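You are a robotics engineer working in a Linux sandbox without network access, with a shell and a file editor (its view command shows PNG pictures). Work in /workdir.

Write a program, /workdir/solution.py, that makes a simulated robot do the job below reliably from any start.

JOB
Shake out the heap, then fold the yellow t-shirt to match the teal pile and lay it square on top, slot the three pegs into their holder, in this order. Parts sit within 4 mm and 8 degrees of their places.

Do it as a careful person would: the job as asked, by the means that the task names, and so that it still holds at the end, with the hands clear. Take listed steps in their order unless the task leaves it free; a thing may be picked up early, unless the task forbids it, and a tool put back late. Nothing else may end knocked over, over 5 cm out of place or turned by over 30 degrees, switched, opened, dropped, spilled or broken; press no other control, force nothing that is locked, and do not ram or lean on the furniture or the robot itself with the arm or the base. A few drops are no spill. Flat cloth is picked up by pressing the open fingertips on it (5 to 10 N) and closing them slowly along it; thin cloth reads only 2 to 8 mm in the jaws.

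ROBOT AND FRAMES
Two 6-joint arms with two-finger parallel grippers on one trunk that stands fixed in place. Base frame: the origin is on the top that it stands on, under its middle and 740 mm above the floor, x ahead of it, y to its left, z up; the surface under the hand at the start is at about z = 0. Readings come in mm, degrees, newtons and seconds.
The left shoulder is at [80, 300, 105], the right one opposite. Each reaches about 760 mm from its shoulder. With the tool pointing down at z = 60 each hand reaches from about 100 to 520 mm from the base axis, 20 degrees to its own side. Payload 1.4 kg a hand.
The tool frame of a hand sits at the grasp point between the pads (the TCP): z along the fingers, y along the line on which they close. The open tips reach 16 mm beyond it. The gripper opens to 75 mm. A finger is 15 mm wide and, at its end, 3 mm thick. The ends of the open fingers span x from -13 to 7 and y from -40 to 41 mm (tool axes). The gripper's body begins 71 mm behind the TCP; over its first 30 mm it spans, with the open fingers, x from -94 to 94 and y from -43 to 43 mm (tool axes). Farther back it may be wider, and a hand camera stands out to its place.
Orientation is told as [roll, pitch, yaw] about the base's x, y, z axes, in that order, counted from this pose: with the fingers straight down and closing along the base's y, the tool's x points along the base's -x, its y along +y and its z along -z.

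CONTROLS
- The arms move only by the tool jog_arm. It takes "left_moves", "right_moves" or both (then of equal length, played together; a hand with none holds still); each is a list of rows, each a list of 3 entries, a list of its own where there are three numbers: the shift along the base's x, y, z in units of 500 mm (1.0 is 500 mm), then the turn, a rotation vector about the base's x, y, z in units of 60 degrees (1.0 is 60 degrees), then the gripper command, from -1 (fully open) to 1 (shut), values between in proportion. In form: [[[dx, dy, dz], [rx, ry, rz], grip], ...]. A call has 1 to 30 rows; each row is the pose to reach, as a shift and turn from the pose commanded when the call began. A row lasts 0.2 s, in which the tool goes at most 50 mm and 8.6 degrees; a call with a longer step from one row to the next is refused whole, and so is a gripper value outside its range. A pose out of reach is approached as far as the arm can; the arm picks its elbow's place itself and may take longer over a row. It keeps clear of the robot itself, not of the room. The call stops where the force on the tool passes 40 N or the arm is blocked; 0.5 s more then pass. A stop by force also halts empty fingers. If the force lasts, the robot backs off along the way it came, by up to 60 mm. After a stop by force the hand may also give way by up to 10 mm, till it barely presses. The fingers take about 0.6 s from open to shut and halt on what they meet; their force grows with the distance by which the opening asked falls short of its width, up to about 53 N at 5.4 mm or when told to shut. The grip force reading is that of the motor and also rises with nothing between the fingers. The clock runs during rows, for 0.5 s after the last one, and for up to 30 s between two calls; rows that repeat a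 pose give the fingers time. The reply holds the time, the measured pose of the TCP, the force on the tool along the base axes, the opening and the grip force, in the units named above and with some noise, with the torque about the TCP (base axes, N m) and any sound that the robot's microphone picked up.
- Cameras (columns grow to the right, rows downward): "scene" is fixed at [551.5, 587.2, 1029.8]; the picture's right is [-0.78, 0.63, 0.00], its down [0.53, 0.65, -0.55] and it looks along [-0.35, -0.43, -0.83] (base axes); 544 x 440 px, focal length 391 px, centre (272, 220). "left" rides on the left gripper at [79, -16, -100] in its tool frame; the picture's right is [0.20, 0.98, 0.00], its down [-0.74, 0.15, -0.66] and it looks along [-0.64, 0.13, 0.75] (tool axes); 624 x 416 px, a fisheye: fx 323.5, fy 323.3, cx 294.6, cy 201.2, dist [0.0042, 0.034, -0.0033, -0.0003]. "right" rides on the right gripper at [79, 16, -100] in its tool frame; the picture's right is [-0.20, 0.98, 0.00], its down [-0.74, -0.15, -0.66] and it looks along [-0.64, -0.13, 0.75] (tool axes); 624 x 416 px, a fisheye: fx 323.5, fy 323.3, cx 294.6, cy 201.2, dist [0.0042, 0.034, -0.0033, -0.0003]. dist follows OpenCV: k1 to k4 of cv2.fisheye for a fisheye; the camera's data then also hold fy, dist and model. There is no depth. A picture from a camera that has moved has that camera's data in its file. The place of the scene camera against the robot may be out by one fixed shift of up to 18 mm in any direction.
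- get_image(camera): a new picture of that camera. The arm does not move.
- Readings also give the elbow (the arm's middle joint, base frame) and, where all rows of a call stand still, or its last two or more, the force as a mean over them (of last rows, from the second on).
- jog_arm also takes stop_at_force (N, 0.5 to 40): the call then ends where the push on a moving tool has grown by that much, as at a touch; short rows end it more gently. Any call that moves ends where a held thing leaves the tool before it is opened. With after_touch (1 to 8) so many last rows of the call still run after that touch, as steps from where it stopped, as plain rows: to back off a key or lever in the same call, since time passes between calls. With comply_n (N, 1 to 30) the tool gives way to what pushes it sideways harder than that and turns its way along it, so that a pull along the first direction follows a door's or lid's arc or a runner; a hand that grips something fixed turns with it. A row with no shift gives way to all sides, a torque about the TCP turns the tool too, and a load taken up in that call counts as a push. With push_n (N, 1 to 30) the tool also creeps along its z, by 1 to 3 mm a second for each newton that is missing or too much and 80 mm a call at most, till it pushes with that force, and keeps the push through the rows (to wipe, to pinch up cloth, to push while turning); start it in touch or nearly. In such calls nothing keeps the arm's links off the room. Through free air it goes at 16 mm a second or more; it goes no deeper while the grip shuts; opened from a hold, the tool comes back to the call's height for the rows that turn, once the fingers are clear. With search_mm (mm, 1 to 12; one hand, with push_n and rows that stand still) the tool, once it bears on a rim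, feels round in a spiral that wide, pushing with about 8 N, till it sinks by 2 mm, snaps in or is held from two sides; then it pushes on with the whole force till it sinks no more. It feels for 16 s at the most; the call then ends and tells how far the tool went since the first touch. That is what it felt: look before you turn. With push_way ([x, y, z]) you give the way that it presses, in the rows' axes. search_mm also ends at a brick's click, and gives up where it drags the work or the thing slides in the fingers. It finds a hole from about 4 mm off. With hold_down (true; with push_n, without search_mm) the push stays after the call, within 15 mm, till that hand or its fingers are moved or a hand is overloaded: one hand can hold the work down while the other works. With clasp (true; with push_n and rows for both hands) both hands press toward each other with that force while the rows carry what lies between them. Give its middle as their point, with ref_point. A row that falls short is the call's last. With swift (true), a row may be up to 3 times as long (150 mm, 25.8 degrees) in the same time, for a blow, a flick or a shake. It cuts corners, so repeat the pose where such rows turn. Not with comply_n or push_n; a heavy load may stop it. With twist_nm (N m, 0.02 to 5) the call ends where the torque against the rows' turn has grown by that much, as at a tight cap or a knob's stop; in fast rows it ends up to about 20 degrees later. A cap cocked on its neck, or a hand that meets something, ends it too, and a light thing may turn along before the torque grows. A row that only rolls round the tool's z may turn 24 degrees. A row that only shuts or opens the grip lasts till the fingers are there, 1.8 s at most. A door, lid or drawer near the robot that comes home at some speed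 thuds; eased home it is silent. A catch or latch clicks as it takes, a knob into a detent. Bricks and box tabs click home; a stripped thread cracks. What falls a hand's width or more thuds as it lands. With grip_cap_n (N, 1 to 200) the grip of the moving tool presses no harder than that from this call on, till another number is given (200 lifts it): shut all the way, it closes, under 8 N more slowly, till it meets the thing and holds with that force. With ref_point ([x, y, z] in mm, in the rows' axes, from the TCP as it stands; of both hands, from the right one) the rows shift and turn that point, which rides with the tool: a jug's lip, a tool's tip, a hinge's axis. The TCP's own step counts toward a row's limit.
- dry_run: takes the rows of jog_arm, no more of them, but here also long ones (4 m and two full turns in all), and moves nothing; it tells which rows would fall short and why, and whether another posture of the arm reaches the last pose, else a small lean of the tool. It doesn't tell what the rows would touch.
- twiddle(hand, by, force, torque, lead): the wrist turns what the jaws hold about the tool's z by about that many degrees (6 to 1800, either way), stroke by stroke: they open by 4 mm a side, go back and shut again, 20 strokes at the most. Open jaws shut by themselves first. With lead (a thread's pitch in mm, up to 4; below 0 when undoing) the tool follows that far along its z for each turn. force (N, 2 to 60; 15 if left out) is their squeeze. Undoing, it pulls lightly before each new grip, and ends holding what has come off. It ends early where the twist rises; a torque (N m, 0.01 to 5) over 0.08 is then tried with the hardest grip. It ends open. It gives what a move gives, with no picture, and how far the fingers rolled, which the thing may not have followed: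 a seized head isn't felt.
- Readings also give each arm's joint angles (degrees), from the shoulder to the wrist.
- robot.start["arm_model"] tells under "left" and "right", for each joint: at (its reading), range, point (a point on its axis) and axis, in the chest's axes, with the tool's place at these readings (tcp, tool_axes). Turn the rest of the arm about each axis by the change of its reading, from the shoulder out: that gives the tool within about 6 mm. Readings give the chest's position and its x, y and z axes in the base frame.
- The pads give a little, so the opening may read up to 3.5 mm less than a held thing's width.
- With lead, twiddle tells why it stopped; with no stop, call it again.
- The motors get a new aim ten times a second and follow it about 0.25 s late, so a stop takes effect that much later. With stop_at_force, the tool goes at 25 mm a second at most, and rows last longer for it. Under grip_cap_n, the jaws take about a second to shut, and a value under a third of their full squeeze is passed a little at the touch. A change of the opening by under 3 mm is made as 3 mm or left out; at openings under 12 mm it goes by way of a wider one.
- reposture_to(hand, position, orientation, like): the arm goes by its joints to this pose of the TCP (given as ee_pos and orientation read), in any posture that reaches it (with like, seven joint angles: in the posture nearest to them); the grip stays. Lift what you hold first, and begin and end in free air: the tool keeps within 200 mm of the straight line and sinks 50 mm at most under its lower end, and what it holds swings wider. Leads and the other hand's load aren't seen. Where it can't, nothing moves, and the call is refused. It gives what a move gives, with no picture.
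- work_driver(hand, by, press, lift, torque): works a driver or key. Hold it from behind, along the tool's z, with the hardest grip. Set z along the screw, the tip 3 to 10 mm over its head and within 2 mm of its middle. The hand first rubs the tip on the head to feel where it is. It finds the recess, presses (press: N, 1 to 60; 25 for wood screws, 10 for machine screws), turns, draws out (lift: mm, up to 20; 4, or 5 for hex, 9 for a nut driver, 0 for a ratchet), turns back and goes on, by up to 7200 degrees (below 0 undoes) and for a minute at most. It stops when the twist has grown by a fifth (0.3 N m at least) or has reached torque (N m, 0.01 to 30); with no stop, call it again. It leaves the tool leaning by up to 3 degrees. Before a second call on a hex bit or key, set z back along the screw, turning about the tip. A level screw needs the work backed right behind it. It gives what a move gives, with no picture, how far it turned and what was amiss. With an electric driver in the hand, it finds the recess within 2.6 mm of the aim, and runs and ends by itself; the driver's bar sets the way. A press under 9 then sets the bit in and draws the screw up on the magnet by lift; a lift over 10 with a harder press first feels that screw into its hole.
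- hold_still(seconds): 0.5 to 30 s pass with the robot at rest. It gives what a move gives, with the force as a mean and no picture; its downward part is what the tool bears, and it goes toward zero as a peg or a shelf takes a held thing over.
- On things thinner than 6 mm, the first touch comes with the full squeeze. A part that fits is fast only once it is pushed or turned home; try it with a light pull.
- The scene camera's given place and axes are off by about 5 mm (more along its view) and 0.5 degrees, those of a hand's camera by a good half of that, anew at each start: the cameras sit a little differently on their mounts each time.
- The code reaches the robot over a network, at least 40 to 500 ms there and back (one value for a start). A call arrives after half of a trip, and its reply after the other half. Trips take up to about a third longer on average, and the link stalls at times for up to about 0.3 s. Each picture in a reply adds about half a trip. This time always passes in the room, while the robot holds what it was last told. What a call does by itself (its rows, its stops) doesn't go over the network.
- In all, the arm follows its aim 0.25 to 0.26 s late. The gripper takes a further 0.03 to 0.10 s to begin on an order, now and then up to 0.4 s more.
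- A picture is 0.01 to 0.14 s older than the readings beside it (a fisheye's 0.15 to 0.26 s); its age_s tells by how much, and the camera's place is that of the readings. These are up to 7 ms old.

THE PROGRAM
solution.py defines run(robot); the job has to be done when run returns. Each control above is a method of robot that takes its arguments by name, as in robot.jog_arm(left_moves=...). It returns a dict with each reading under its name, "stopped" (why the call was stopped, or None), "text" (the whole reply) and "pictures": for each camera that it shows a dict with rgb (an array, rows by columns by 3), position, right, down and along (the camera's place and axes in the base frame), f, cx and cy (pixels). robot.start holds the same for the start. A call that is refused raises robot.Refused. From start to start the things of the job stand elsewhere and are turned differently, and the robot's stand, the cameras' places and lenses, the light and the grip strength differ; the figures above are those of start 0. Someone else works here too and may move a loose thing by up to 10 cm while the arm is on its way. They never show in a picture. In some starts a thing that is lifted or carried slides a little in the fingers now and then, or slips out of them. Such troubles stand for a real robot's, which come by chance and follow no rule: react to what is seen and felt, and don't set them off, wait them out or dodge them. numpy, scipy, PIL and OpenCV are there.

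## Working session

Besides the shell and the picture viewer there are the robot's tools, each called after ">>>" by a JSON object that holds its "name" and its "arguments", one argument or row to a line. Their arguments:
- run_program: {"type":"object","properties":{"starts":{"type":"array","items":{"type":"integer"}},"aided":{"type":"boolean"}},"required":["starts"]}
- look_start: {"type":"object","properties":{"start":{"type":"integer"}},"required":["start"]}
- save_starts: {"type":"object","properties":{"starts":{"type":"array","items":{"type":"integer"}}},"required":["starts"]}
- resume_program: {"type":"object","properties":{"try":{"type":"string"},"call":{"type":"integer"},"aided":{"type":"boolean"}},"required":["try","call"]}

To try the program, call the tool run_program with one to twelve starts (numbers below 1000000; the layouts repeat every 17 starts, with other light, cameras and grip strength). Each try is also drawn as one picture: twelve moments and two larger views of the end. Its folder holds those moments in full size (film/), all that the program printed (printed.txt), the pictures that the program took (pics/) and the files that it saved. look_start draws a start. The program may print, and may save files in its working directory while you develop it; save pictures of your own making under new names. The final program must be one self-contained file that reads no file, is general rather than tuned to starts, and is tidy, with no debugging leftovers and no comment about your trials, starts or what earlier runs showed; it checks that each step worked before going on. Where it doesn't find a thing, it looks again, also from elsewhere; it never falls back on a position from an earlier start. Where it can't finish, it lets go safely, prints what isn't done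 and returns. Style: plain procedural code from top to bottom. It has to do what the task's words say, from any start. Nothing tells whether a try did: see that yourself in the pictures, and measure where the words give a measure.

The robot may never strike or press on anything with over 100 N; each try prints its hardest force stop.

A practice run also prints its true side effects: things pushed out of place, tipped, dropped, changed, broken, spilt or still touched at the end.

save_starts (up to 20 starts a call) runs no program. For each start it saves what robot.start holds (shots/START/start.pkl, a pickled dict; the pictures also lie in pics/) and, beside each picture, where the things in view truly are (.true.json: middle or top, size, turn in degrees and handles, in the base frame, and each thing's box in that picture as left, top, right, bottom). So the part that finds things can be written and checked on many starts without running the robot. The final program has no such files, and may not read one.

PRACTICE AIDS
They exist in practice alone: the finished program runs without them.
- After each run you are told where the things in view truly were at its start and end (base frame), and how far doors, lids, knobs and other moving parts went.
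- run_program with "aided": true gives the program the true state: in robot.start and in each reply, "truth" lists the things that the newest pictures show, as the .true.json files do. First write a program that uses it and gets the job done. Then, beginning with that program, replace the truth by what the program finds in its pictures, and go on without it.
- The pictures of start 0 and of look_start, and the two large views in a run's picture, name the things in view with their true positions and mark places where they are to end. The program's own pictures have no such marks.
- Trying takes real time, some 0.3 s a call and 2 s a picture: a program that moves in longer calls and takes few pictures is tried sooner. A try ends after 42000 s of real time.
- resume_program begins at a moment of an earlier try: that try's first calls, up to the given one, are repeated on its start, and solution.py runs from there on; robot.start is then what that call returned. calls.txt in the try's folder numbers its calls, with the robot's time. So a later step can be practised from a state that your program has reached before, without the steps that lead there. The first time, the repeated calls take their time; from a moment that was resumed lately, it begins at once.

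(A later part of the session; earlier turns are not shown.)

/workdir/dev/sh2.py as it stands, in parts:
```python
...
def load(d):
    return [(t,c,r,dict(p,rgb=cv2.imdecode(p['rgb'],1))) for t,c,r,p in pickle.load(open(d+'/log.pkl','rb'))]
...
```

```bash
cd /workdir; cat src/b_see.py src/c_cloth.py
```

```text
# ---------------------------------------------------------------- seeing

def look(camera):
    reply = state["robot"].get_image(camera=camera)
    keep(camera, reply)  #dbg
    return reply["pictures"][camera]


def project(picture, points):
    axes = np.array([picture["right"], picture["down"], picture["along"]], float)
    q = (points - np.array(picture["position"], float)) @ axes.T
    if "dist" in picture:
        r = np.hypot(q[..., 0], q[..., 1]) + 1e-9
        theta = np.arctan2(r, q[..., 2])
        scale = theta * np.polyval(list(picture["dist"])[::-1] + [1], theta ** 2) / r
    else:
        scale = 1 / np.maximum(q[..., 2], 1)
    return (picture["cx"] + picture["f"] * q[..., 0] * scale,
            picture["cy"] + picture.get("fy", picture["f"]) * q[..., 1] * scale)


def grid(centre, half, step, along=AHEAD):
    """Places on the table, row by row along `along`; `half` is the half length and half width."""
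    s, t = np.meshgrid(*[np.arange(-v, v + step / 2, step) for v in np.broadcast_to(half, 2)], indexing="ij")
    return np.asarray(centre[:2], float) + s[..., None] * along + t[..., None] * left_of(along)


def top_view(picture, places, z):
    """The picture's colours at these places of a level plane; black where it does not show them."""
    u, v = project(picture, np.dstack([places, np.full(places.shape[:2], float(z))]))
    smooth = cv2.GaussianBlur(np.asarray(picture["rgb"], np.float32), (0, 0), 0.6)
    return cv2.remap(smooth, u.astype(np.float32), v.astype(np.float32), cv2.INTER_LINEAR)


def disc(pixels):
    return cv2.getStructuringElement(cv2.MORPH_ELLIPSE, (int(pixels) | 1, int(pixels) | 1))


def morph(mask, operation, pixels):
    return cv2.morphologyEx(mask.astype(np.uint8), operation, disc(pixels)) > 0


def yellowness(view):
    r, g, b = view[..., 0], view[..., 1], view[..., 2]
    return np.where(r > g - 12, (g - b - 0.7 * (r - g)) / (g + 60), 0)


def yellow(view, step):
    """Yellow cloth, with the narrow highlights on it that the camera shows as white."""
    cloth = yellowness(view) > 0.11
    white = (view[..., :2].min(-1) > 246) & ~cloth
    narrow = white & ~morph(morph(white, cv2.MORPH_OPEN, 24 / step), cv2.MORPH_DILATE, 16 / step)
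    return cloth | (narrow & morph(cloth, cv2.MORPH_DILATE, 20 / step))


def teal(view, step):
    r, g, b = view[..., 0], view[..., 1], view[..., 2]
    return (np.minimum(g, b + 15) - r) / (g + 40) > 0.13


def footprint(picture, colour, centre, half, step, heights):
    """Points of the table under the largest thing of a colour that fills these heights."""
    places = grid(centre, half, step)
    views = [top_view(picture, places, z) for z in heights]
    mask = morph(np.all([colour(v, step) for v in views], 0), cv2.MORPH_OPEN, 5 / step)
    count, labels = cv2.connectedComponents(mask.astype(np.uint8))
    if count < 2:
        return np.zeros((0, 2))
    weight = np.clip(yellowness(views[0]) - 0.15, 0.001, 0.1) if colour is yellow else mask
    largest = (labels == 1 + np.bincount(labels.ravel(), weight.ravel())[1:].argmax()).astype(np.uint8)
    cv2.drawContours(largest, cv2.findContours(largest, cv2.RETR_EXTERNAL, cv2.CHAIN_APPROX_NONE)[0], -1, 1, -1)
    return places[largest > 0]


def nearby(points, p, radius):
    return points[np.linalg.norm(points - p[:2], axis=1) < radius]


def tip_of(points, out):
    reach = points @ out
    return points[reach > reach.max() - 3].mean(0)


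def corner_of(points, side, end):
    """Where a thing's side and end meet; `side` and `end` point outward, at right angles."""
    p = tip_of(points, unit(side + end))
    for _ in range(2):
        back, inward = (p - points) @ end, (p - points) @ side
        along_side = points[(back > 12) & (back < 36)]
        along_end = points[(inward > 6) & (inward < 32)]
        if min(len(along_side), len(along_end)) < 10:
            break
        p = side * np.percentile(along_side @ side, 99) + end * np.percentile(along_end @ end, 99)
    return p


def box_of(points, toward=AHEAD):
    """Middle, axis (the one nearest to `toward`), length and width of the tightest box."""
    centre, _, degrees = cv2.minAreaRect(points.astype(np.float32))
    axis = max((heading(degrees + k) for k in (0, 90, 180, 270)), key=lambda d: d @ toward)
    return np.array(centre), axis, np.ptp(points @ axis), np.ptp(points @ left_of(axis))


def see_shirt(thick=8):
    """The shirt's footprint in the scene camera, with the arms out of the way."""
    park()
    points = footprint(look("scene"), yellow, (350, 80), (290, 480), 2, (1, thick))
    if len(points) < 2000:
        raise Setback("the yellow shirt is not in sight")
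    return points + state["scene shift"]


def look_down(hand, target, height=360):
    """A picture from as nearly straight above `target` as the hand's camera gets."""
    start = state["robot"].start["pictures"][hand]
    p0, R0 = state["start pose"][hand]
    mount = R0.T @ (np.array(start["position"]) - p0)
    sight = R0.T @ unit(np.array(start["along"]) - 0.25 * np.array(start["down"]))
    out = unit(target[:2] - BASE[hand])
    options = []
    for back in range(0, 400, 40):
        for aside in (0, -60, 60):
            eye = target + at(left_of(out) * aside - out * back, height)
            line = unit(target - eye)
            facing = Rot.align_vectors([line], [sight])[0].as_matrix()
            for degrees in range(0, 360, 10):
                R = cv2.Rodrigues(line * np.radians(degrees))[0] @ facing
                p = eye - R @ mount
                if reachable(hand, p, R, 6):
                    options.append((np.hypot(back, aside) + 0.3 * abs(joints(hand, p, R)[5]), p, R))
        if len(options) > 12:
            break
    if not options:
        raise Setback("no view from above")
    fly({hand: min(options, key=lambda o: o[0])[1:]}, above=170, opening=75)
    go(shifted([hand], 0))
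    return look(hand)


# ---------------------------------------------------------------- holding cloth

HOVER = 55  # how far the hand stands back to look at what it is to pinch


def held(hand):
    return reading(hand, "grip_width") > 0.8


def spot(p, inward, find, yaw=None):
    """A place to pinch on the cloth's edge; `find` picks it from the points seen around it."""
    return {"p": np.asarray(p[:2], float), "inward": unit(inward), "find": find, "yaw": yaw}


def tip_spot(points, out, inward=None):
    return spot(tip_of(points, out), -out if inward is None else inward, lambda near: tip_of(near, out))


def side_spot(points, side, end, back, yaw=None):
    """On a side edge, `back` mm from its corner."""
    def find(near):
        return corner_of(near, side, end) - end * back
    return spot(find(points), -side, find, yaw)


def pinch_options(hand, p, inward, yaw, scoop):
    options = []
    for skew in (0, -15, 15, -30, 30, -50, 50) if yaw is None else (0,):
        across = heading(angle(inward) + skew)
        swing = azimuth(hand, p)
        roll = (angle(across) - swing) % 180 - 90
        for own in (swing + roll, swing + roll - np.copysign(180, roll)) if yaw is None else (yaw,):
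            for along in range(-40, 41, 5):
                for over in (0, -5, 5, -10, 10, 16, 24):
                    R = tool(own, left_of(across) * along + across * (scoop + over))
                    if all(reachable(hand, q, R, 3) for q in (p, p - R[:, 2] * HOVER, p + at(inward, 0) * 18)):
                        options.append((0.5 * abs(along) + (1.5 * over if over > 0 else -3 * over)
                                        + 0.8 * abs(skew) + 0.05 * abs(own - swing), p, R))
        if len(options) > 25:
            break
    return options


def pinch(spots, depth, thick, floor, above):
    """Set one fingertip `depth` mm inside each edge and sweep the edge against it with the other."""
    opening = depth + 14
    scoop = 3 + thick / 3
    axes = choose({h: pinch_options(h, at(s["p"], floor + 3), s["inward"], s["yaw"], scoop) for h, s in spots.items()})
    across = {h: unit(R[:2, 1]) * np.sign(R[:2, 1] @ spots[h]["inward"]) for h, R in axes.items()}
    edge = {h: s["p"] for h, s in spots.items()}

    def over(back):
        return {h: (at(edge[h] + spots[h]["inward"] * depth - across[h] * opening / 2, floor + 4)
                    - R[:, 2] * back, R) for h, R in axes.items()}

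    fly(over(HOVER), above, opening)
    for _ in range(2):
        moved = 0
        for h, s in spots.items():
            near = nearby(footprint(look(h), yellow, edge[h], 75, 1, (floor + 1, floor + thick)), edge[h], 62)
            if len(near) < 150:
                raise Setback("the cloth is not where it was seen")
            found = s["find"](near)
            log('  refine', h, edge[h].round(), (found - edge[h]).round(1))  #dbg
            moved = max(moved, np.linalg.norm(found - edge[h]))
            edge[h] = found
        if moved < 18:
            break
        go(over(HOVER), rest=1)
    go(over(thick + 14), over(0), step=22)
    for h in spots: look(h)  #dbg
    widths = (opening, opening * 0.7, opening * 0.35, 0, 0)
    play({h: [(pose(h)[0] + at(across[h], 0) * (opening - w) / 2, pose(h)[1], w) for w in widths] for h in spots},
         push_n=6)
    for h in spots:
        state["grip"][h] = {"edge": edge[h], "across": across[h], "touch": pose(h)[0][2] - floor}


def take(spots, depth=20, thick=6, floor=0, above=110):
    """Pinch the cloth at these spots, deeper where a hand comes away empty."""
    for attempt in range(3):
        pinch(spots, depth + 10 * attempt, thick, floor, above)
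        spots = {h: dict(s, p=state["grip"][h]["edge"]) for h, s in spots.items() if not held(h)}
        if not spots:
            return
        log('MISS', list(spots))  #dbg
        go(shifted(spots, UP * 30), opening=depth + 14)
    raise Setback("the fingers do not get hold of the cloth")


def carry(*stations, **options):
    """Move with cloth in the hands and check that it is still there."""
    stopped = go(*stations, **options)
    if not all(held(h) for h in stations[0]):
        raise Setback("the cloth slipped from the fingers")
    if stopped:
        raise Setback("the arm was stopped: " + stopped)


def let_go(sweeps, gap=16):
    """Open the hands and brush the pinched edges flat, each along its sweep."""
    for h in sweeps: look(h)  #dbg
    play({h: [(*pose(h), reading(h, "grip_width") + gap)] for h in sweeps})
    go(*[{h: (pose(h)[0] + at(sweep * share, rise), pose(h)[1]) for h, sweep in sweeps.items()}
         for share, rise in ((1, 6), (1.3, 55))], step=30)
    for h in sweeps: look(h)  #dbg


def pair(centre, half, z, yaw=0):
    """Both hands side by side, `half` mm to the left and right of a centre."""
    across = left_of(heading(yaw))
    inward = np.clip((115 - half) / 3, 0, 16)
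    return {h: aim(h, at(np.asarray(centre) + SIDE[h] * half * across, z), yaw, -SIDE[h] * across * inward)
            for h in HANDS}


def span():
    return np.linalg.norm(pose("left")[0] - pose("right")[0])


def midpoint():
    return (pose("left")[0] + pose("right")[0])[:2] / 2


def tension():
    across = unit(pose("left")[0] - pose("right")[0])
    return (np.array(reading("right", "wrist_force")) - reading("left", "wrist_force")) @ across / 2


def fold_over(ends, height, rise=1.0, trail=24):
    """Carry the pinched points on half circles to their ends, `height` mm above the table."""
    starts = {h: pose(h) for h in ends}
    options = {}
    for h, q in ends.items():
        way, yaw = unit(q - starts[h][0][:2]), yaw_of(starts[h][1])
        axes = [(0.4 * abs(u) + 0.6 * abs(v - trail), at(q, height), tool(yaw, left_of(way) * u - way * v))
                for u in range(-36, 37, 6) for v in range(-30, 49, 6)]
        options[h] = [o for o in axes if reachable(h, *o[1:], 4)]
    final = choose(options)
    stations = []
    for t in np.linspace(0, 1, 9)[1:]:
        stations.append({})
        for h, q in ends.items():
            p0, R0 = starts[h]
            p = p0 + (at(q, height) - p0) * (1 - np.cos(np.pi * t)) / 2
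            p[2] += (np.linalg.norm(q - p0[:2]) / 2 * rise + 6) * np.sin(np.pi * t)
            stations[-1][h] = p, lean_to_reach(h, p, slerp(R0, final[h], t))
    carry(*stations, step=35)
```

```bash
cd /workdir; cat src/d_shirt.py src/z_dbg.py src/job11.py src/fk.py src/fake.py
```

```text
# ---------------------------------------------------------------- shaking out

def shake_and_lay(y):
    """Hang the shirt between the hands, pull it taut, shake it and draw it flat onto the table."""
    half = min(span() / 2, 140)
    carry({h: (at(pose(h)[0], 140), pose(h)[1]) for h in HANDS}, pair((380, y), half, 430))
    excess = 0
    while half < 243:
        before, step = span() / 2, min(30, 249 - half)
        carry(pair((380, y), before + step, 430))
        half = span() / 2
        excess += max(0, before + step - half)
        log('span', span(), 'tension', tension(), 'excess', excess)  #dbg
        if half - before < step / 2 or tension() > 9:
            break
    carry(pair((380, y), half - min(excess, 25) - 4, 430))
    half = min(half - 3, span() / 2)
    play({h: [(pose(h)[0] + [60, 0, -40], pose(h)[1], 0), (*pose(h), 0)] * 2 for h in HANDS}, swift=True)
    carry(pair((222, y), half, 360), rest=2)
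    carry(*[pair((x, y), half, z) for x, z in ((247, 330), (318, 251), (434, 134), (525, 45), (555, 14))])
    let_go({h: np.array([6.0, SIDE[h] * 22]) for h in HANDS}, 24)


def body_frame(points):
    """Middle of the hem, direction toward the collar, width and fill of the shirt's lower body."""
    along = AHEAD
    for _ in range(3):
        s = points @ along
        body = points[s < np.percentile(s, 0.5) + 190]
        _, along, length, width = box_of(body, along)
    s, t = body @ along, body @ left_of(along)
    hem = along * np.percentile(s, 2) + left_of(along) * np.mean(np.percentile(t, [2, 98]))
    log('  body', hem.round(), angle(along).round(1), 'width', width.round(), 'fill', (4 * len(body) / length / width).round(2), 'length', np.ptp(points @ along).round(), 'span', np.ptp(points @ left_of(along)).round())  #dbg
    return hem, along, width, 4 * len(body) / (length * width)


def hem_spots(points, along, back=18):
    """The side edges at the end of the shirt that `along` points away from."""
    s = points @ along
    end = points[s < s.min() + 70]
    yaw = angle(along * np.sign(along[0]))
    return {h: side_spot(end, SIDE[h] * left_of(heading(yaw)), -along, back, yaw) for h in HANDS}


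def drop_collar(points, y):
    """Raise the hem till the shoulders fall open, and lay the shirt back toward the robot."""
    _, along, _, _ = body_frame(points)
    take(hem_spots(points, along))
    half, (x0, y0), top = span() / 2 + 1, midpoint(), V['top']
    path = ((x0 + 5, 130), (x0 + 50, 250), (x0 + 140, top - 25), (V['far'], top))
    carry(*[pair((x, y0), half, z) for x, z in path], rest=2)
    look('scene')  #dbg
    path = ((V['far'] - 30, 322), (360, 215), (245, 95), (185, 32), (160, 9))
    carry(*[pair((x, np.interp(x, [185, 450], [y, y0])), half, z) for x, z in path])
    let_go({h: np.array([-4.0, SIDE[h] * 24]) for h in HANDS})


# ---------------------------------------------------------------- folding

def centre_line(points):
    """Middle of the hem, direction to the middle of the collar, and the shirt's length."""
    hem, along, _, _ = body_frame(points)
    s = points @ along
    collar = points[s > s.max() - 30]
    top = along * s.max() + left_of(along) * np.mean(np.percentile(collar @ left_of(along), [2, 98]))
    log('  collar', top.round())  #dbg
    return hem, unit(top - hem), np.linalg.norm(top - hem)


def fold_side(points, hem, along, hand, width):
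    """Fold the side and sleeve that lie toward this hand onto the shirt's back."""
    out = SIDE[hand] * left_of(along)
    s = (points - hem) @ along
    sleeve = tip_spot(points[s > 230], unit(out + along * V['sleeve']), -out - along * 0.2)
    corner = side_spot(points[s < 70], out, -along, 16)
    take({hand: sleeve, OTHER[hand]: corner}, depth=V['depth'])
    ends = {}
    for h, s, line in ((hand, sleeve, width / 2 - V['in_top']), (OTHER[hand], corner, width / 2 - V['in_hem'])):
        p = pose(h)[0][:2]
        beyond = (p - state["grip"][h]["edge"] + s["p"] - hem) @ out - line
        ends[h] = p - 2 * beyond * out
    fold_over(ends, 13, V['rise'])
    let_go({h: -out * 26 for h in HANDS})


def fold_in_half(points, along):
    """Lay one end of the strip on the other."""
    way = along if V['half'] == 'H' else -along
    spots, ends = hem_spots(points, way, 20), hem_spots(points, -way, 20)
    take(spots, depth=22, thick=12)
    fold_over({h: pose(h)[0][:2] + way * ((ends[h]["p"] - spots[h]["p"]) @ way - V['short']) for h in HANDS},
              22, V['hrise'])
    let_go({h: way * 5 + SIDE[h] * 24 * left_of(along) for h in HANDS})


# ---------------------------------------------------------------- the pile

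PILE_TOP = 50
BOARD_RIM = 16  # how far the laundry board stands out from under the pile


def see_pile(centre=(300, -400)):
    """Middle, long axis, length and width of the teal pile in the scene camera."""
    points = footprint(look("scene"), teal, centre, 330, 2, (12, PILE_TOP))
    if len(points) < 5000:
        raise Setback("the teal pile is not in sight")
    box = box_of(points + state["scene shift"])
    log('  pile', box[0].round(), angle(box[1]).round(1), box[2].round(), box[3].round())  #dbg
    return box


def push_board(centre, along, width, shift, top=PILE_TOP):
    """Slide the laundry board, with all on it, by pushing its long edge with two fingertips."""
    hand = "right"
    way = unit(shift)
    normal = left_of(along) * np.sign(left_of(along) @ way)
    edge = centre - way * (width / 2 + BOARD_RIM) / (way @ normal)
    yaws = (angle(along) - 90, angle(along) + 90)
    yaw = min(yaws, key=lambda y: max(abs(y - azimuth(hand, p)) for p in (edge, edge + shift)))
    R = tool(yaw, normal * 12)
    fly({hand: (at(edge - normal * 30, top + 35), R)}, top + 60, 60)
    near = nearby(footprint(look(hand), teal, edge, 110, 1, (10, 28)), edge, 90)
    near = near[abs((near - edge) @ along) < 50]
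    log('  board edge', len(near) and np.percentile((near - edge) @ normal, 1) - BOARD_RIM)  #dbg
    if len(near) > 300:
        edge = edge + normal * (np.percentile((near - edge) @ normal, 1) - BOARD_RIM)
    start, end = edge - normal * 26, edge + shift - normal * 9
    go({hand: (at(start, 40), R)}, {hand: (at(start, 4), R)}, step=25)
    look(hand)  #dbg
    play({hand: [(*pose(hand), 60)]}, push_n=3)
    z = pose(hand)[0][2] + 1.5
    go({hand: (at(edge, z), R)}, {hand: (at(end, z), R)}, step=25, rest=1)
    look(hand)  #dbg
    go({hand: (at(end - normal * 14, z + 4), R)}, {hand: (at(end - normal * 30, top + 40), R)})


def stack(points, pile):
    """Lift the folded shirt by its open end and draw it onto the pile."""
    centre, along, length, width = pile
    _, own, own_length, own_width = box_of(points)
    back, depth = V['back'], V['cdepth']
    fly(pair(centre - along * (length / 2 - back), width / 2 - depth, PILE_TOP + HOVER, angle(along)), 130, 40)
    corners = {}
    for h in HANDS:
        side = SIDE[h] * left_of(along)
        corner = centre + side * width / 2 - along * length / 2
        near = nearby(footprint(look(h), teal, corner, 90, 1, (30, PILE_TOP)), corner, 75)
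        corners[h] = corner_of(near, side, -along) if len(near) > 500 else corner
        log('  pile corner', h, corner.round(), (corners[h] - corner).round(1))  #dbg
    way = -own if V['half'] == 'H' else own
    take(hem_spots(points, way, back), depth=depth, thick=22)
    half, start, hang = span() / 2 + 2, midpoint(), own_length - back
    end = (corners["left"] + corners["right"]) / 2 + along * (back + V['inset'])
    yaw = angle(along)
    carry(*[pair(start + way * s, half, z, angle(own)) for s, z in ((12, 60), (55, 135), (hang * 0.7, hang + 20))],
          pair(start + way * hang * 0.8, half, hang + PILE_TOP + 35, angle(own)), step=40)
    look('scene')  #dbg
    carry(pair(end + along * (hang + V['drag']), half, hang + PILE_TOP + 25, yaw), step=35, rest=3)
    look('scene')  #dbg
    path = ((hang + V['drag'] - 4, hang - 8), (hang * 0.7, hang * 0.7), (hang * 0.35, hang * 0.38), (18, 30), (0, 13))
    carry(*[pair(end + along * s, half, PILE_TOP + z, yaw) for s, z in path], step=30)
    let_go({h: SIDE[h] * 22 * left_of(along) for h in HANDS})


import time, pickle, inspect
V = {}
def log(*a):
    with open('log.txt', 'a') as f: print(*a, file=f)
def where():
    names = [f.function for f in inspect.stack(0)[2:]]
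    names = names[:names.index('run')] if 'run' in names else names
    names = [n for n in names if n not in ('play', 'follow', 'look', 'job', '<dictcomp>', '<listcomp>')]
    return '.'.join(names[::-1][:3]) or 'job'
def note(rows):
    r = state['readings']; state['n'] += 1
    extra = [l for l in r['text'].split('\n') if not l.startswith(('time_s', 'left_', 'right_', 'chest', 'stop')) and 'allow a turn' not in l]
    log('#%d' % state['n'], where(), 't', r['time_s'], 'wall %.0f' % (time.time() - state['t0']), r['stopped'] or '', extra or '')
    for h in rows:
        log('   ', h, pose(h)[0].round(1), 'err', (pose(h)[0] - rows[h][-1][0]).round(), r[h + '_orientation'], 'F', r[h + '_wrist_force'], 'w', r[h + '_grip_width'])
def keep(c, r):
    state['n'] += 1; tag = where(); p = r['pictures'][c]
    state['log'].append((tag, c, dict({k: v for k, v in state['readings'].items() if k not in ('pictures', 'text')}, n=state['n'], truth=r.get('truth')), p))
    cv2.imwrite('v%03d_%s_%s.jpg' % (state['n'], tag, c), np.asarray(p['rgb'])[:, :, ::-1], [1, 90])
    if 'truth' in r and c == 'scene':
        state['truth'] = r['truth']
        for t in r['truth']:
            if 'yellow' in t['name']: log('  TRUTH #%d' % state['n'], {k: np.round(v, 2).tolist() for k, v in t.items() if k not in ('name', 'box')})
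            elif 'teal' in t['name'] and t['centre'][2] > 30: log('  TRUTH pile', t['centre'], t['yaw'])
def dump():
    L = [(t, c, r, dict(p, rgb=cv2.imencode('.png', np.asarray(p['rgb']))[1])) for t, c, r, p in state['log']]
    pickle.dump(L, open('log.pkl', 'wb'))
def begin(robot):
    state.update(robot=robot, readings=robot.start, opening={h: 75 for h in HANDS}, grip={}, t0=time.time(), n=0, log=[], truth=robot.start.get('truth'))
    state['scene shift'] = np.zeros(2); state['start pose'] = {h: pose(h) for h in HANDS}
def truth(name): return [t for t in state['truth'] if name in t['name']]
def which(robot):
    k = robot.start['pictures']['scene']['position']
    return min(IDS, key=lambda i: np.linalg.norm(np.subtract(IDS[i], k)))
def survey(hand, p, z=0, height=360):
    look_down(hand, at(p, z), height)
def job():
    C = np.array(truth('yellow')[0]['corners'])[:, :2]
    a, b = max(((p, q) for p in C for q in C if p[1] > q[1]), key=lambda x: np.linalg.norm(x[0] - x[1]))
    see_shirt(); home = see_pile()
    survey('left', (a + b) / 2)
    u = unit(a - b)
    take({'left': spot(a, -u, lambda n: tip_of(n, u)), 'right': spot(b, u, lambda n: tip_of(n, -u))}, depth=V['hdepth'], thick=6, above=160)
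    shake_and_lay(V['y'])
    survey('left', np.array([470., V['y']]), height=250)
    drop_collar(see_shirt(), V['y'])
    survey('left', np.array([490., V['y']]), height=250)
    points = see_shirt(); hem, along, length = centre_line(points)
    for hand in V['order']:
        fold_side(points, hem, along, hand, 189)
        points = see_shirt(12)
    survey('right', hem + along * 300, height=300); park()
    fold_in_half(points, along)
    points = see_shirt(20)
    survey('left', points.mean(0), 15, 300); park((300, -400), 200)
    centre, axis, length, width = see_pile()
    goal = np.array([min(centre[0] + 8, 300), points[:, 1].min() - 135])
    push_board(centre, axis, width, goal - centre)
    points = see_shirt(20); pile = see_pile(goal)
    stack(points, pile)
    survey('left', pile[0], 60, 280); see_shirt()
    push_board(pile[0], pile[1], pile[3], home[0] - pile[0], 90)
    survey('right', home[0], 60, 280); park((300, -450), 200); look('scene')
def run(robot):
    begin(robot); V.update(VAR[which(robot)]); log(V)
    try: job()
    except Setback as e: log('STOPPED', e); print('STOPPED', e); look('scene')
    finally: dump()
DEF = dict(hdepth=22, y=15, top=365, far=505, order=('left', 'right'), sleeve=.1, depth=18, in_top=8, in_hem=2, rise=1., half='H', short=0, hrise=.7, back=28, cdepth=26, inset=12, drag=15)
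RL = ('right', 'left')
VAR = {i: dict(DEF, **v) for i, v in {
 1: dict(),
 4: dict(top=345, order=RL, half='C', hrise=.5),
 8: dict(top=385, sleeve=-.3, hrise=.9, hdepth=26),
 13: dict(half='C', hrise=.8, rise=.8, depth=14),
 15: dict(top=345, far=480, rise=.8, order=RL, drag=30),
 16: dict(top=385, half='C', sleeve=-.3, hrise=.35, hdepth=26),
 18: dict(far=530, depth=14, cdepth=32, in_top=14),
 21: dict(far=480, half='C', hrise=1., cdepth=32, in_top=14, order=RL),
 25: dict(top=330, rise=.65, hrise=.5, back=35, hdepth=18),
 30: dict(top=400, half='C', hrise=.6, sleeve=-.6, drag=30),
 32: dict(sleeve=-.6, order=RL, cdepth=20, in_hem=6),
 33: dict(top=355, half='C', hrise=.6, cdepth=20, rise=.65, hdepth=18),
}.items()}
def frames(hand, q):
    q = np.radians(q); out = np.array([np.cos(q[0]), np.sin(q[0]), 0]); left = np.array([-out[1], out[0], 0])
    def F(a): return np.array([out*np.cos(a) - UP*np.sin(a), left, out*np.sin(a) + UP*np.cos(a)]).T
    sh = at(BASE[hand], 105) + 20*out; A = F(q[1]); el = sh + 264*A[:, 2]
    B = F(q[1]+q[2]-np.radians(13.77)); w1 = el + 252.2*B[:, 2]
    C = F(q[1]+q[2]+q[3]); w2 = w1 + 73.9*C[:, 2]
    z = np.cos(q[4])*C[:, 2] + np.sin(q[4])*left; x0 = C[:, 0]; y0 = np.cross(z, x0)
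    D = np.array([x0, y0, z]).T
    R = np.array([x0*np.cos(q[5]) + y0*np.sin(q[5]), -x0*np.sin(q[5]) + y0*np.cos(q[5]), z]).T
    return [(sh, A), (el, B), (w1, C), (w2, D), (w2 + R @ (TIP + [43.5, 0, 166.5]), R)]
def fk(hand, q): return frames(hand, q)[-1]
import pickle, json, numpy as np, sys, os, cv2, time
from scipy.spatial.transform import Rotation as Rot
sys.path.insert(0,'/workdir/dev'); import cam
class Refused(Exception): pass
def sym(pts,x0,y0): return np.array([(x0+s,y0+t) for t,s in pts]+[(x0+s,y0-t) for t,s in pts[::-1]],float)
FLAT=[(160,0),(160,262),(205,258),(242,338),(135,395),(55,428),(0,410)]
def rect(c,yaw,l,w):
    u=np.array([np.cos(np.radians(yaw)),np.sin(np.radians(yaw))]); v=np.array([-u[1],u[0]])
    return np.array([np.array(c[:2])+u*a*l/2+v*b*w/2 for a,b in((1,1),(1,-1),(-1,-1),(-1,1))])
class Fake:
    Refused=Refused
    def __init__(s,i,ns):
        s.ns=ns; s.start=pickle.load(open(f'/workdir/shots/{i}/start.pkl','rb'))
        s.T=s.start['truth']=json.load(open(f'/workdir/shots/{i}/pics/000_scene.true.json'))['things']
        s.r=dict(s.start); s.r['text']=''; s.bad=[]; s.stage=0; s.shut=False; s.gap=[]
        t=[t for t in s.T if 'teal' in t['name']][0]; s.pile=np.array(t['centre'][:2]); s.yaw=t['yaw']
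        s.mount={}
        for h in('left','right'):
            p,R=s.pose(h); c=s.start['pictures'][h]; s.mount[h]={k:R.T@(np.array(c[k])-(p if k=='position' else 0)) for k in('position','right','down','along')}
        s.rays={}
    def pose(s,h): return np.array(s.r[h+'_ee_pos']),Rot.from_euler('xyz',s.r[h+'_orientation'],degrees=True).as_matrix()@np.diag([-1.,1,-1])
    def shirt(s):
        V=s.ns['V']; y=V.get('y',15); k=s.stage
        if k==0: return np.array([t for t in s.T if 'yellow' in t['name']][0]['corners'])[:,:2],0
        if k==1: return sym([(158,0),(158,250),(200,240),(245,315)],240,y),0
        P=sym(FLAT,142,y)
        if k>=3: sg=1 if V.get('order',['left'])[0]=='left' else -1; P[:,1]=y+sg*np.minimum(sg*(P[:,1]-y),92)
        if k>=4: P[:,1]=np.clip(P[:,1],y-92,y+92)
        if k>=5: P[:,0]=np.maximum(P[:,0],350) if V.get('half','H')=='H' else np.minimum(P[:,0],350)
        if k>=6: return rect(s.pile,s.yaw,185,225),52
        return P,0
    def jog_arm(s,swift=False,**kw):
        r=dict(s.r); n=0; TIP=s.ns['TIP']; tr={}
        for h in('left','right'):
            v=kw.get(h+'_moves'); p0,R0=s.pose(h); tr[h]=[(p0+R0@TIP,R0)]*30
            if not v: continue
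            assert 1<=len(v)<=30 and n in(0,len(v)); n=len(v); pl,Rl=p0,R0
            for j,(d,w,g) in enumerate(v):
                p=p0+np.array(d)*500; R=Rot.from_rotvec(np.array(w)*60,degrees=True).as_matrix()@R0
                k=3 if swift else 1
                assert np.linalg.norm(p-pl)<=50*k and np.degrees(Rot.from_matrix(R@Rl.T).magnitude())<=8.6*k,(h,p,pl,np.degrees(Rot.from_matrix(R@Rl.T).magnitude()))
                if not s.ns['reachable'](h,p+R@TIP,R,0): s.bad.append((r['time_s'],h,p.round().tolist()))
                if h=='right' and abs(g+.6)<.01 and p[2]<25:
                    d=(p[:2]-s.pile)[1]
                    if abs(d)<116: s.pile=s.pile+[0,d-np.sign(d)*116]
                pl,Rl=p,R; tr[h][j]=(p+R@TIP,R)
            r[h+'_ee_pos']=p.round(2).tolist(); r[h+'_orientation']=Rot.from_matrix(R@np.diag([-1.,1,-1])).as_euler('xyz',degrees=True).round(2).tolist()
            r[h+'_grip_width']=max(3,(1-g)*37.5)
        try:
            L=s.ns['LINK_RADII']; g=min((np.linalg.norm(s.ns['links']('left',*a)[:,None]-s.ns['links']('right',*b),axis=-1)-L[:,None]-L).min() for a,b in list(zip(tr['left'],tr['right']))[:n])
            if g<45: s.gap.append((r['time_s'],round(g)))
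        except Exception: pass
        shut=min(r['left_grip_width'],r['right_grip_width'])<4
        if s.shut and not shut: s.stage+=1
        s.shut=shut
        r['time_s']=round(r['time_s']+n*.2+.7,1); s.r=r
        return r
    def get_image(s,camera):
        c={k:(np.array(v) if isinstance(v,list) else v) for k,v in s.start['pictures'][camera].items()}
        if camera!='scene':
            p,R=s.pose(camera)
            for k,v in s.mount[camera].items(): c[k]=R@v+(p if k=='position' else 0)
        im=np.zeros_like(c['rgb']); im[:]=(150,105,70); P,z=s.shirt()
        def draw(P,z,col):
            Q=np.concatenate([np.linspace(a,b,30) for a,b in zip(P,np.roll(P,-1,0))])
            cv2.fillPoly(im,[np.clip(cam.project(c,np.c_[Q,np.full(len(Q),z)]),-2e3,2e3).astype(np.int32)],col)
        if z==0:
            for k in(0,6,12,20)[:max(2,s.stage-1)]: draw(P,k,(235,190,60))
        for k in(8,20,30,40,50): draw(rect(s.pile,s.yaw,189,229),k,(70,160,165))
        if z: draw(P,z+10,(235,190,60))
        c['rgb']=im; s.r=dict(s.r,time_s=round(s.r['time_s']+.4,1))
        return {'pictures':{camera:c},'truth':s.T}
    def hold_still(s,seconds): return s.r
if __name__=='__main__':
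    import warnings; warnings.simplefilter('ignore')
    os.makedirs('/tmp/fk',exist_ok=True); os.chdir('/tmp/fk'); os.system('rm -f *.jpg')
    for i in sys.argv[1:]:
        ns={}; exec(compile(open('/workdir/solution.py').read(),'/workdir/solution.py','exec'),ns); t=time.time()
        open('log.txt','w'); f=Fake(int(i),ns); ns['run'](f); print('END',i,f.r['time_s'],'cpu %.0f'%(time.time()-t),'bad',list({b[0]:b for b in f.bad}.values())[:5],'gap',f.gap,flush=True); os.system('grep -E "UNREACH|NO |STOP" log.txt|head -3')
```

View /workdir/start0/pics/000_scene.png

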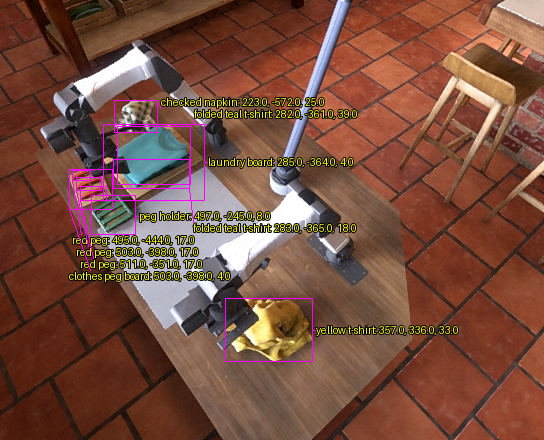

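```bash
cd /workdir; cat shots/1/pics/000_scene.true.json | python3 -c "
import json,sys
d=json.load(sys.stdin)
for k,v in d.items():
    if k!='things': print(k,v)
for t in d['things']: print(t)
"; cat dev/sh2.py; cat dev/mont.py; ls runs/012_start1 | head -100; ls pics
```

```text
time_s 0.0
{'name': 'yellow t-shirt', 'centre': [347.0, 174.0, 33.0], 'corners': [[319.0, 286.0, 6.0], [253.0, 192.0, 18.0], [421.0, 75.0, 5.0], [447.0, 125.0, 1.0]], 'top_z': 115.0, 'own_corners': [[412.0, 177.0, 2.0], [357.0, 179.0, 1.0], [319.0, 272.0, 1.0], [404.0, 96.0, 6.0]], 'lies_open': 0.2, 'neck': [265.0, 180.0, 2.0], 'box': [166, 256, 244, 341]}
{'name': 'peg holder', 'centre': [500.0, -392.0, 8.0], 'size': [100.0, 96.0, 16.0], 'yaw': 86.0, 'tilt': 0, 'foot_top_z': [0.0, 16.0], 'box': [186, 139, 223, 163]}
{'name': 'red peg', 'centre': [501.0, -587.0, 17.0], 'size': [13.0, 76.0, 17.0], 'yaw': 93.0, 'tilt': 0, 'foot_top_z': [8.0, 25.0], 'box': [208, 115, 230, 121]}
{'name': 'red peg', 'centre': [498.0, -540.0, 17.0], 'size': [13.0, 76.0, 17.0], 'yaw': 93.0, 'tilt': 0, 'foot_top_z': [8.0, 25.0], 'box': [205, 122, 227, 128]}
{'name': 'red peg', 'centre': [496.0, -493.0, 17.0], 'size': [13.0, 76.0, 17.0], 'yaw': 93.0, 'tilt': 0, 'foot_top_z': [8.0, 25.0], 'box': [203, 129, 225, 136]}
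{'name': 'folded teal t-shirt', 'centre': [275.0, -494.0, 39.0], 'size': [189.0, 229.0, 21.0], 'yaw': 96.0, 'tilt': 0, 'foot_top_z': [29.0, 50.0], 'box': [243, 116, 310, 151]}
{'name': 'folded teal t-shirt', 'centre': [274.0, -501.0, 18.0], 'size': [189.0, 229.0, 21.0], 'yaw': 93.0, 'tilt': 0, 'foot_top_z': [6.0, 30.0], 'box': [241, 129, 307, 156]}
{'name': 'laundry board', 'centre': [278.0, -497.0, 4.0], 'size': [220.0, 270.0, 8.0], 'yaw': 95.0, 'tilt': 0, 'foot_top_z': [0.0, 8.0], 'box': [233, 121, 315, 162]}
{'name': 'checked napkin', 'centre': [223.0, -722.0, 25.0], 'corners': [[222.0, -648.0, 3.0], [148.0, -725.0, 39.0], [192.0, -816.0, 8.0], [313.0, -754.0, 2.0]], 'top_z': 78.0, 'own_corners': [[254.0, -725.0, 1.0], [195.0, -649.0, 5.0], [148.0, -725.0, 39.0], [313.0, -754.0, 2.0]], 'lies_open': 0.2, 'box': [277, 90, 319, 119]}
{'name': 'clothes peg board', 'centre': [498.0, -540.0, 4.0], 'size': [150.0, 100.0, 8.0], 'yaw': 93.0, 'tilt': 0, 'foot_top_z': [0.0, 8.0], 'box': [198, 115, 234, 141]}
# sh2.py out pattern-of-tags runs...   top views (scene + survey) per run, one row per run
import sys,pickle,cv2,numpy as np,re,os
ns={}; exec(open('/workdir/src/a_arm.py').read()+open('/workdir/src/b_see.py').read(),ns)
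def load(d):
    return [(t,c,r,dict(p,rgb=cv2.imdecode(p['rgb'],1))) for t,c,r,p in pickle.load(open(d+'/log.pkl','rb'))]
def tv(p,c=(350,20),half=(250,280),step=2.2,z=5):
    v=ns['top_view'](p,ns['grid'](np.array(c,float),half,step),z)[::-1,::-1]
    return np.ascontiguousarray(np.clip(v,0,255).astype(np.uint8)[:,:,::-1])
def label(im,s): cv2.putText(im,s,(2,11),0,.38,(0,0,0),3); cv2.putText(im,s,(2,11),0,.38,(255,255,255),1); return im
def tile(rows):
    w=max(sum(i.shape[1] for i in r) for r in rows if r)
    out=[]
    for r in rows:
        if not r: continue
        h=max(i.shape[0] for i in r); x=np.hstack([np.pad(i,((0,h-i.shape[0]),(0,0),(0,0))) for i in r]); out.append(np.pad(x,((0,0),(0,w-x.shape[1]),(0,0))))
    return np.vstack(out)
if __name__=='__main__':
    out,pat=sys.argv[1:3]; step=float(os.environ.get('STEP',2.2)); a,b=map(int,os.environ.get('SL','0,99').split(',')); per=int(os.environ.get('PER',1))
    c=eval(os.environ.get('C','350,20')); half=eval(os.environ.get('H','250,280')); z=float(os.environ.get('Z',5))
    rows=[]
    for d in sys.argv[3:]:
        rows.append([label(tv(p,c,half,step,z),'%s #%d %s'%(d.split('start')[-1],r['n'],t[:14])) for t,cm,r,p in [e for e in load(d) if re.search(pat,e[0]+'_'+e[1])][a:b]])
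    rows=[sum(rows[i:i+per],[]) for i in range(0,len(rows),per)]
    cv2.imwrite(out,tile(rows),[1,88])
import sys,glob,os
from PIL import Image,ImageDraw
# usage: mont.py out cols scale file-or-glob...
out,cols,sc=sys.argv[1],int(sys.argv[2]),float(sys.argv[3])
F=[f for g in sys.argv[4:] for f in sorted(glob.glob(g))]
I=[Image.open(f).convert('RGB') for f in F]
w=int(max(i.width for i in I)*sc); h=int(max(i.height for i in I)*sc)
im=Image.new('RGB',(w*cols,h*((len(I)+cols-1)//cols)))
for k,(f,i) in enumerate(zip(F,I)):
    i=i.resize((int(i.width*sc),int(i.height*sc)),Image.LANCZOS)
    d=ImageDraw.Draw(i); t='/'.join(f.replace('/pics','').split('/')[-2:])[:-4]; d.rectangle((0,0,6*len(t)+4,11),fill=0); d.text((2,0),t,fill=(255,255,255))
    im.paste(i,((k%cols)*w,(k//cols)*h))
im.save(out); print(len(F),im.size)
calls.txt
film
film.png
log.pkl
log.txt
pics
printed.txt
solution.py
v002_see_shirt_scene.jpg
v003_see_pile_scene.jpg
v006_survey.look_down_left.jpg
v008_take.pinch_left.jpg
v009_take.pinch_right.jpg
v011_take.pinch_left.jpg
v012_take.pinch_right.jpg
v014_take.pinch_left.jpg
v015_take.pinch_right.jpg
v027_shake_and_lay.let_go_left.jpg
v028_shake_and_lay.let_go_right.jpg
v031_shake_and_lay.let_go_left.jpg
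v032_shake_and_lay.let_go_right.jpg
v035_survey.look_down_left.jpg
v037_see_shirt_scene.jpg
v039_drop_collar.take.pinch_left.jpg
v040_drop_collar.take.pinch_right.jpg
v042_drop_collar.take.pinch_left.jpg
v043_drop_collar.take.pinch_right.jpg
v046_drop_collar_scene.jpg
v048_drop_collar.let_go_left.jpg
v049_drop_collar.let_go_right.jpg
v052_drop_collar.let_go_left.jpg
v053_drop_collar.let_go_right.jpg
v056_survey.look_down_left.jpg
v058_see_shirt_scene.jpg
v060_fold_side.take.pinch_left.jpg
v061_fold_side.take.pinch_right.jpg
v063_fold_side.take.pinch_left.jpg
v064_fold_side.take.pinch_right.jpg
v066_fold_side.take.pinch_left.jpg
v067_fold_side.take.pinch_right.jpg
v070_fold_side.let_go_left.jpg
v071_fold_side.let_go_right.jpg
v074_fold_side.let_go_left.jpg
v075_fold_side.let_go_right.jpg
v077_see_shirt_scene.jpg
v079_fold_side.take.pinch_right.jpg
v080_fold_side.take.pinch_left.jpg
v082_fold_side.take.pinch_right.jpg
v083_fold_side.take.pinch_left.jpg
v086_job_scene.jpg
```

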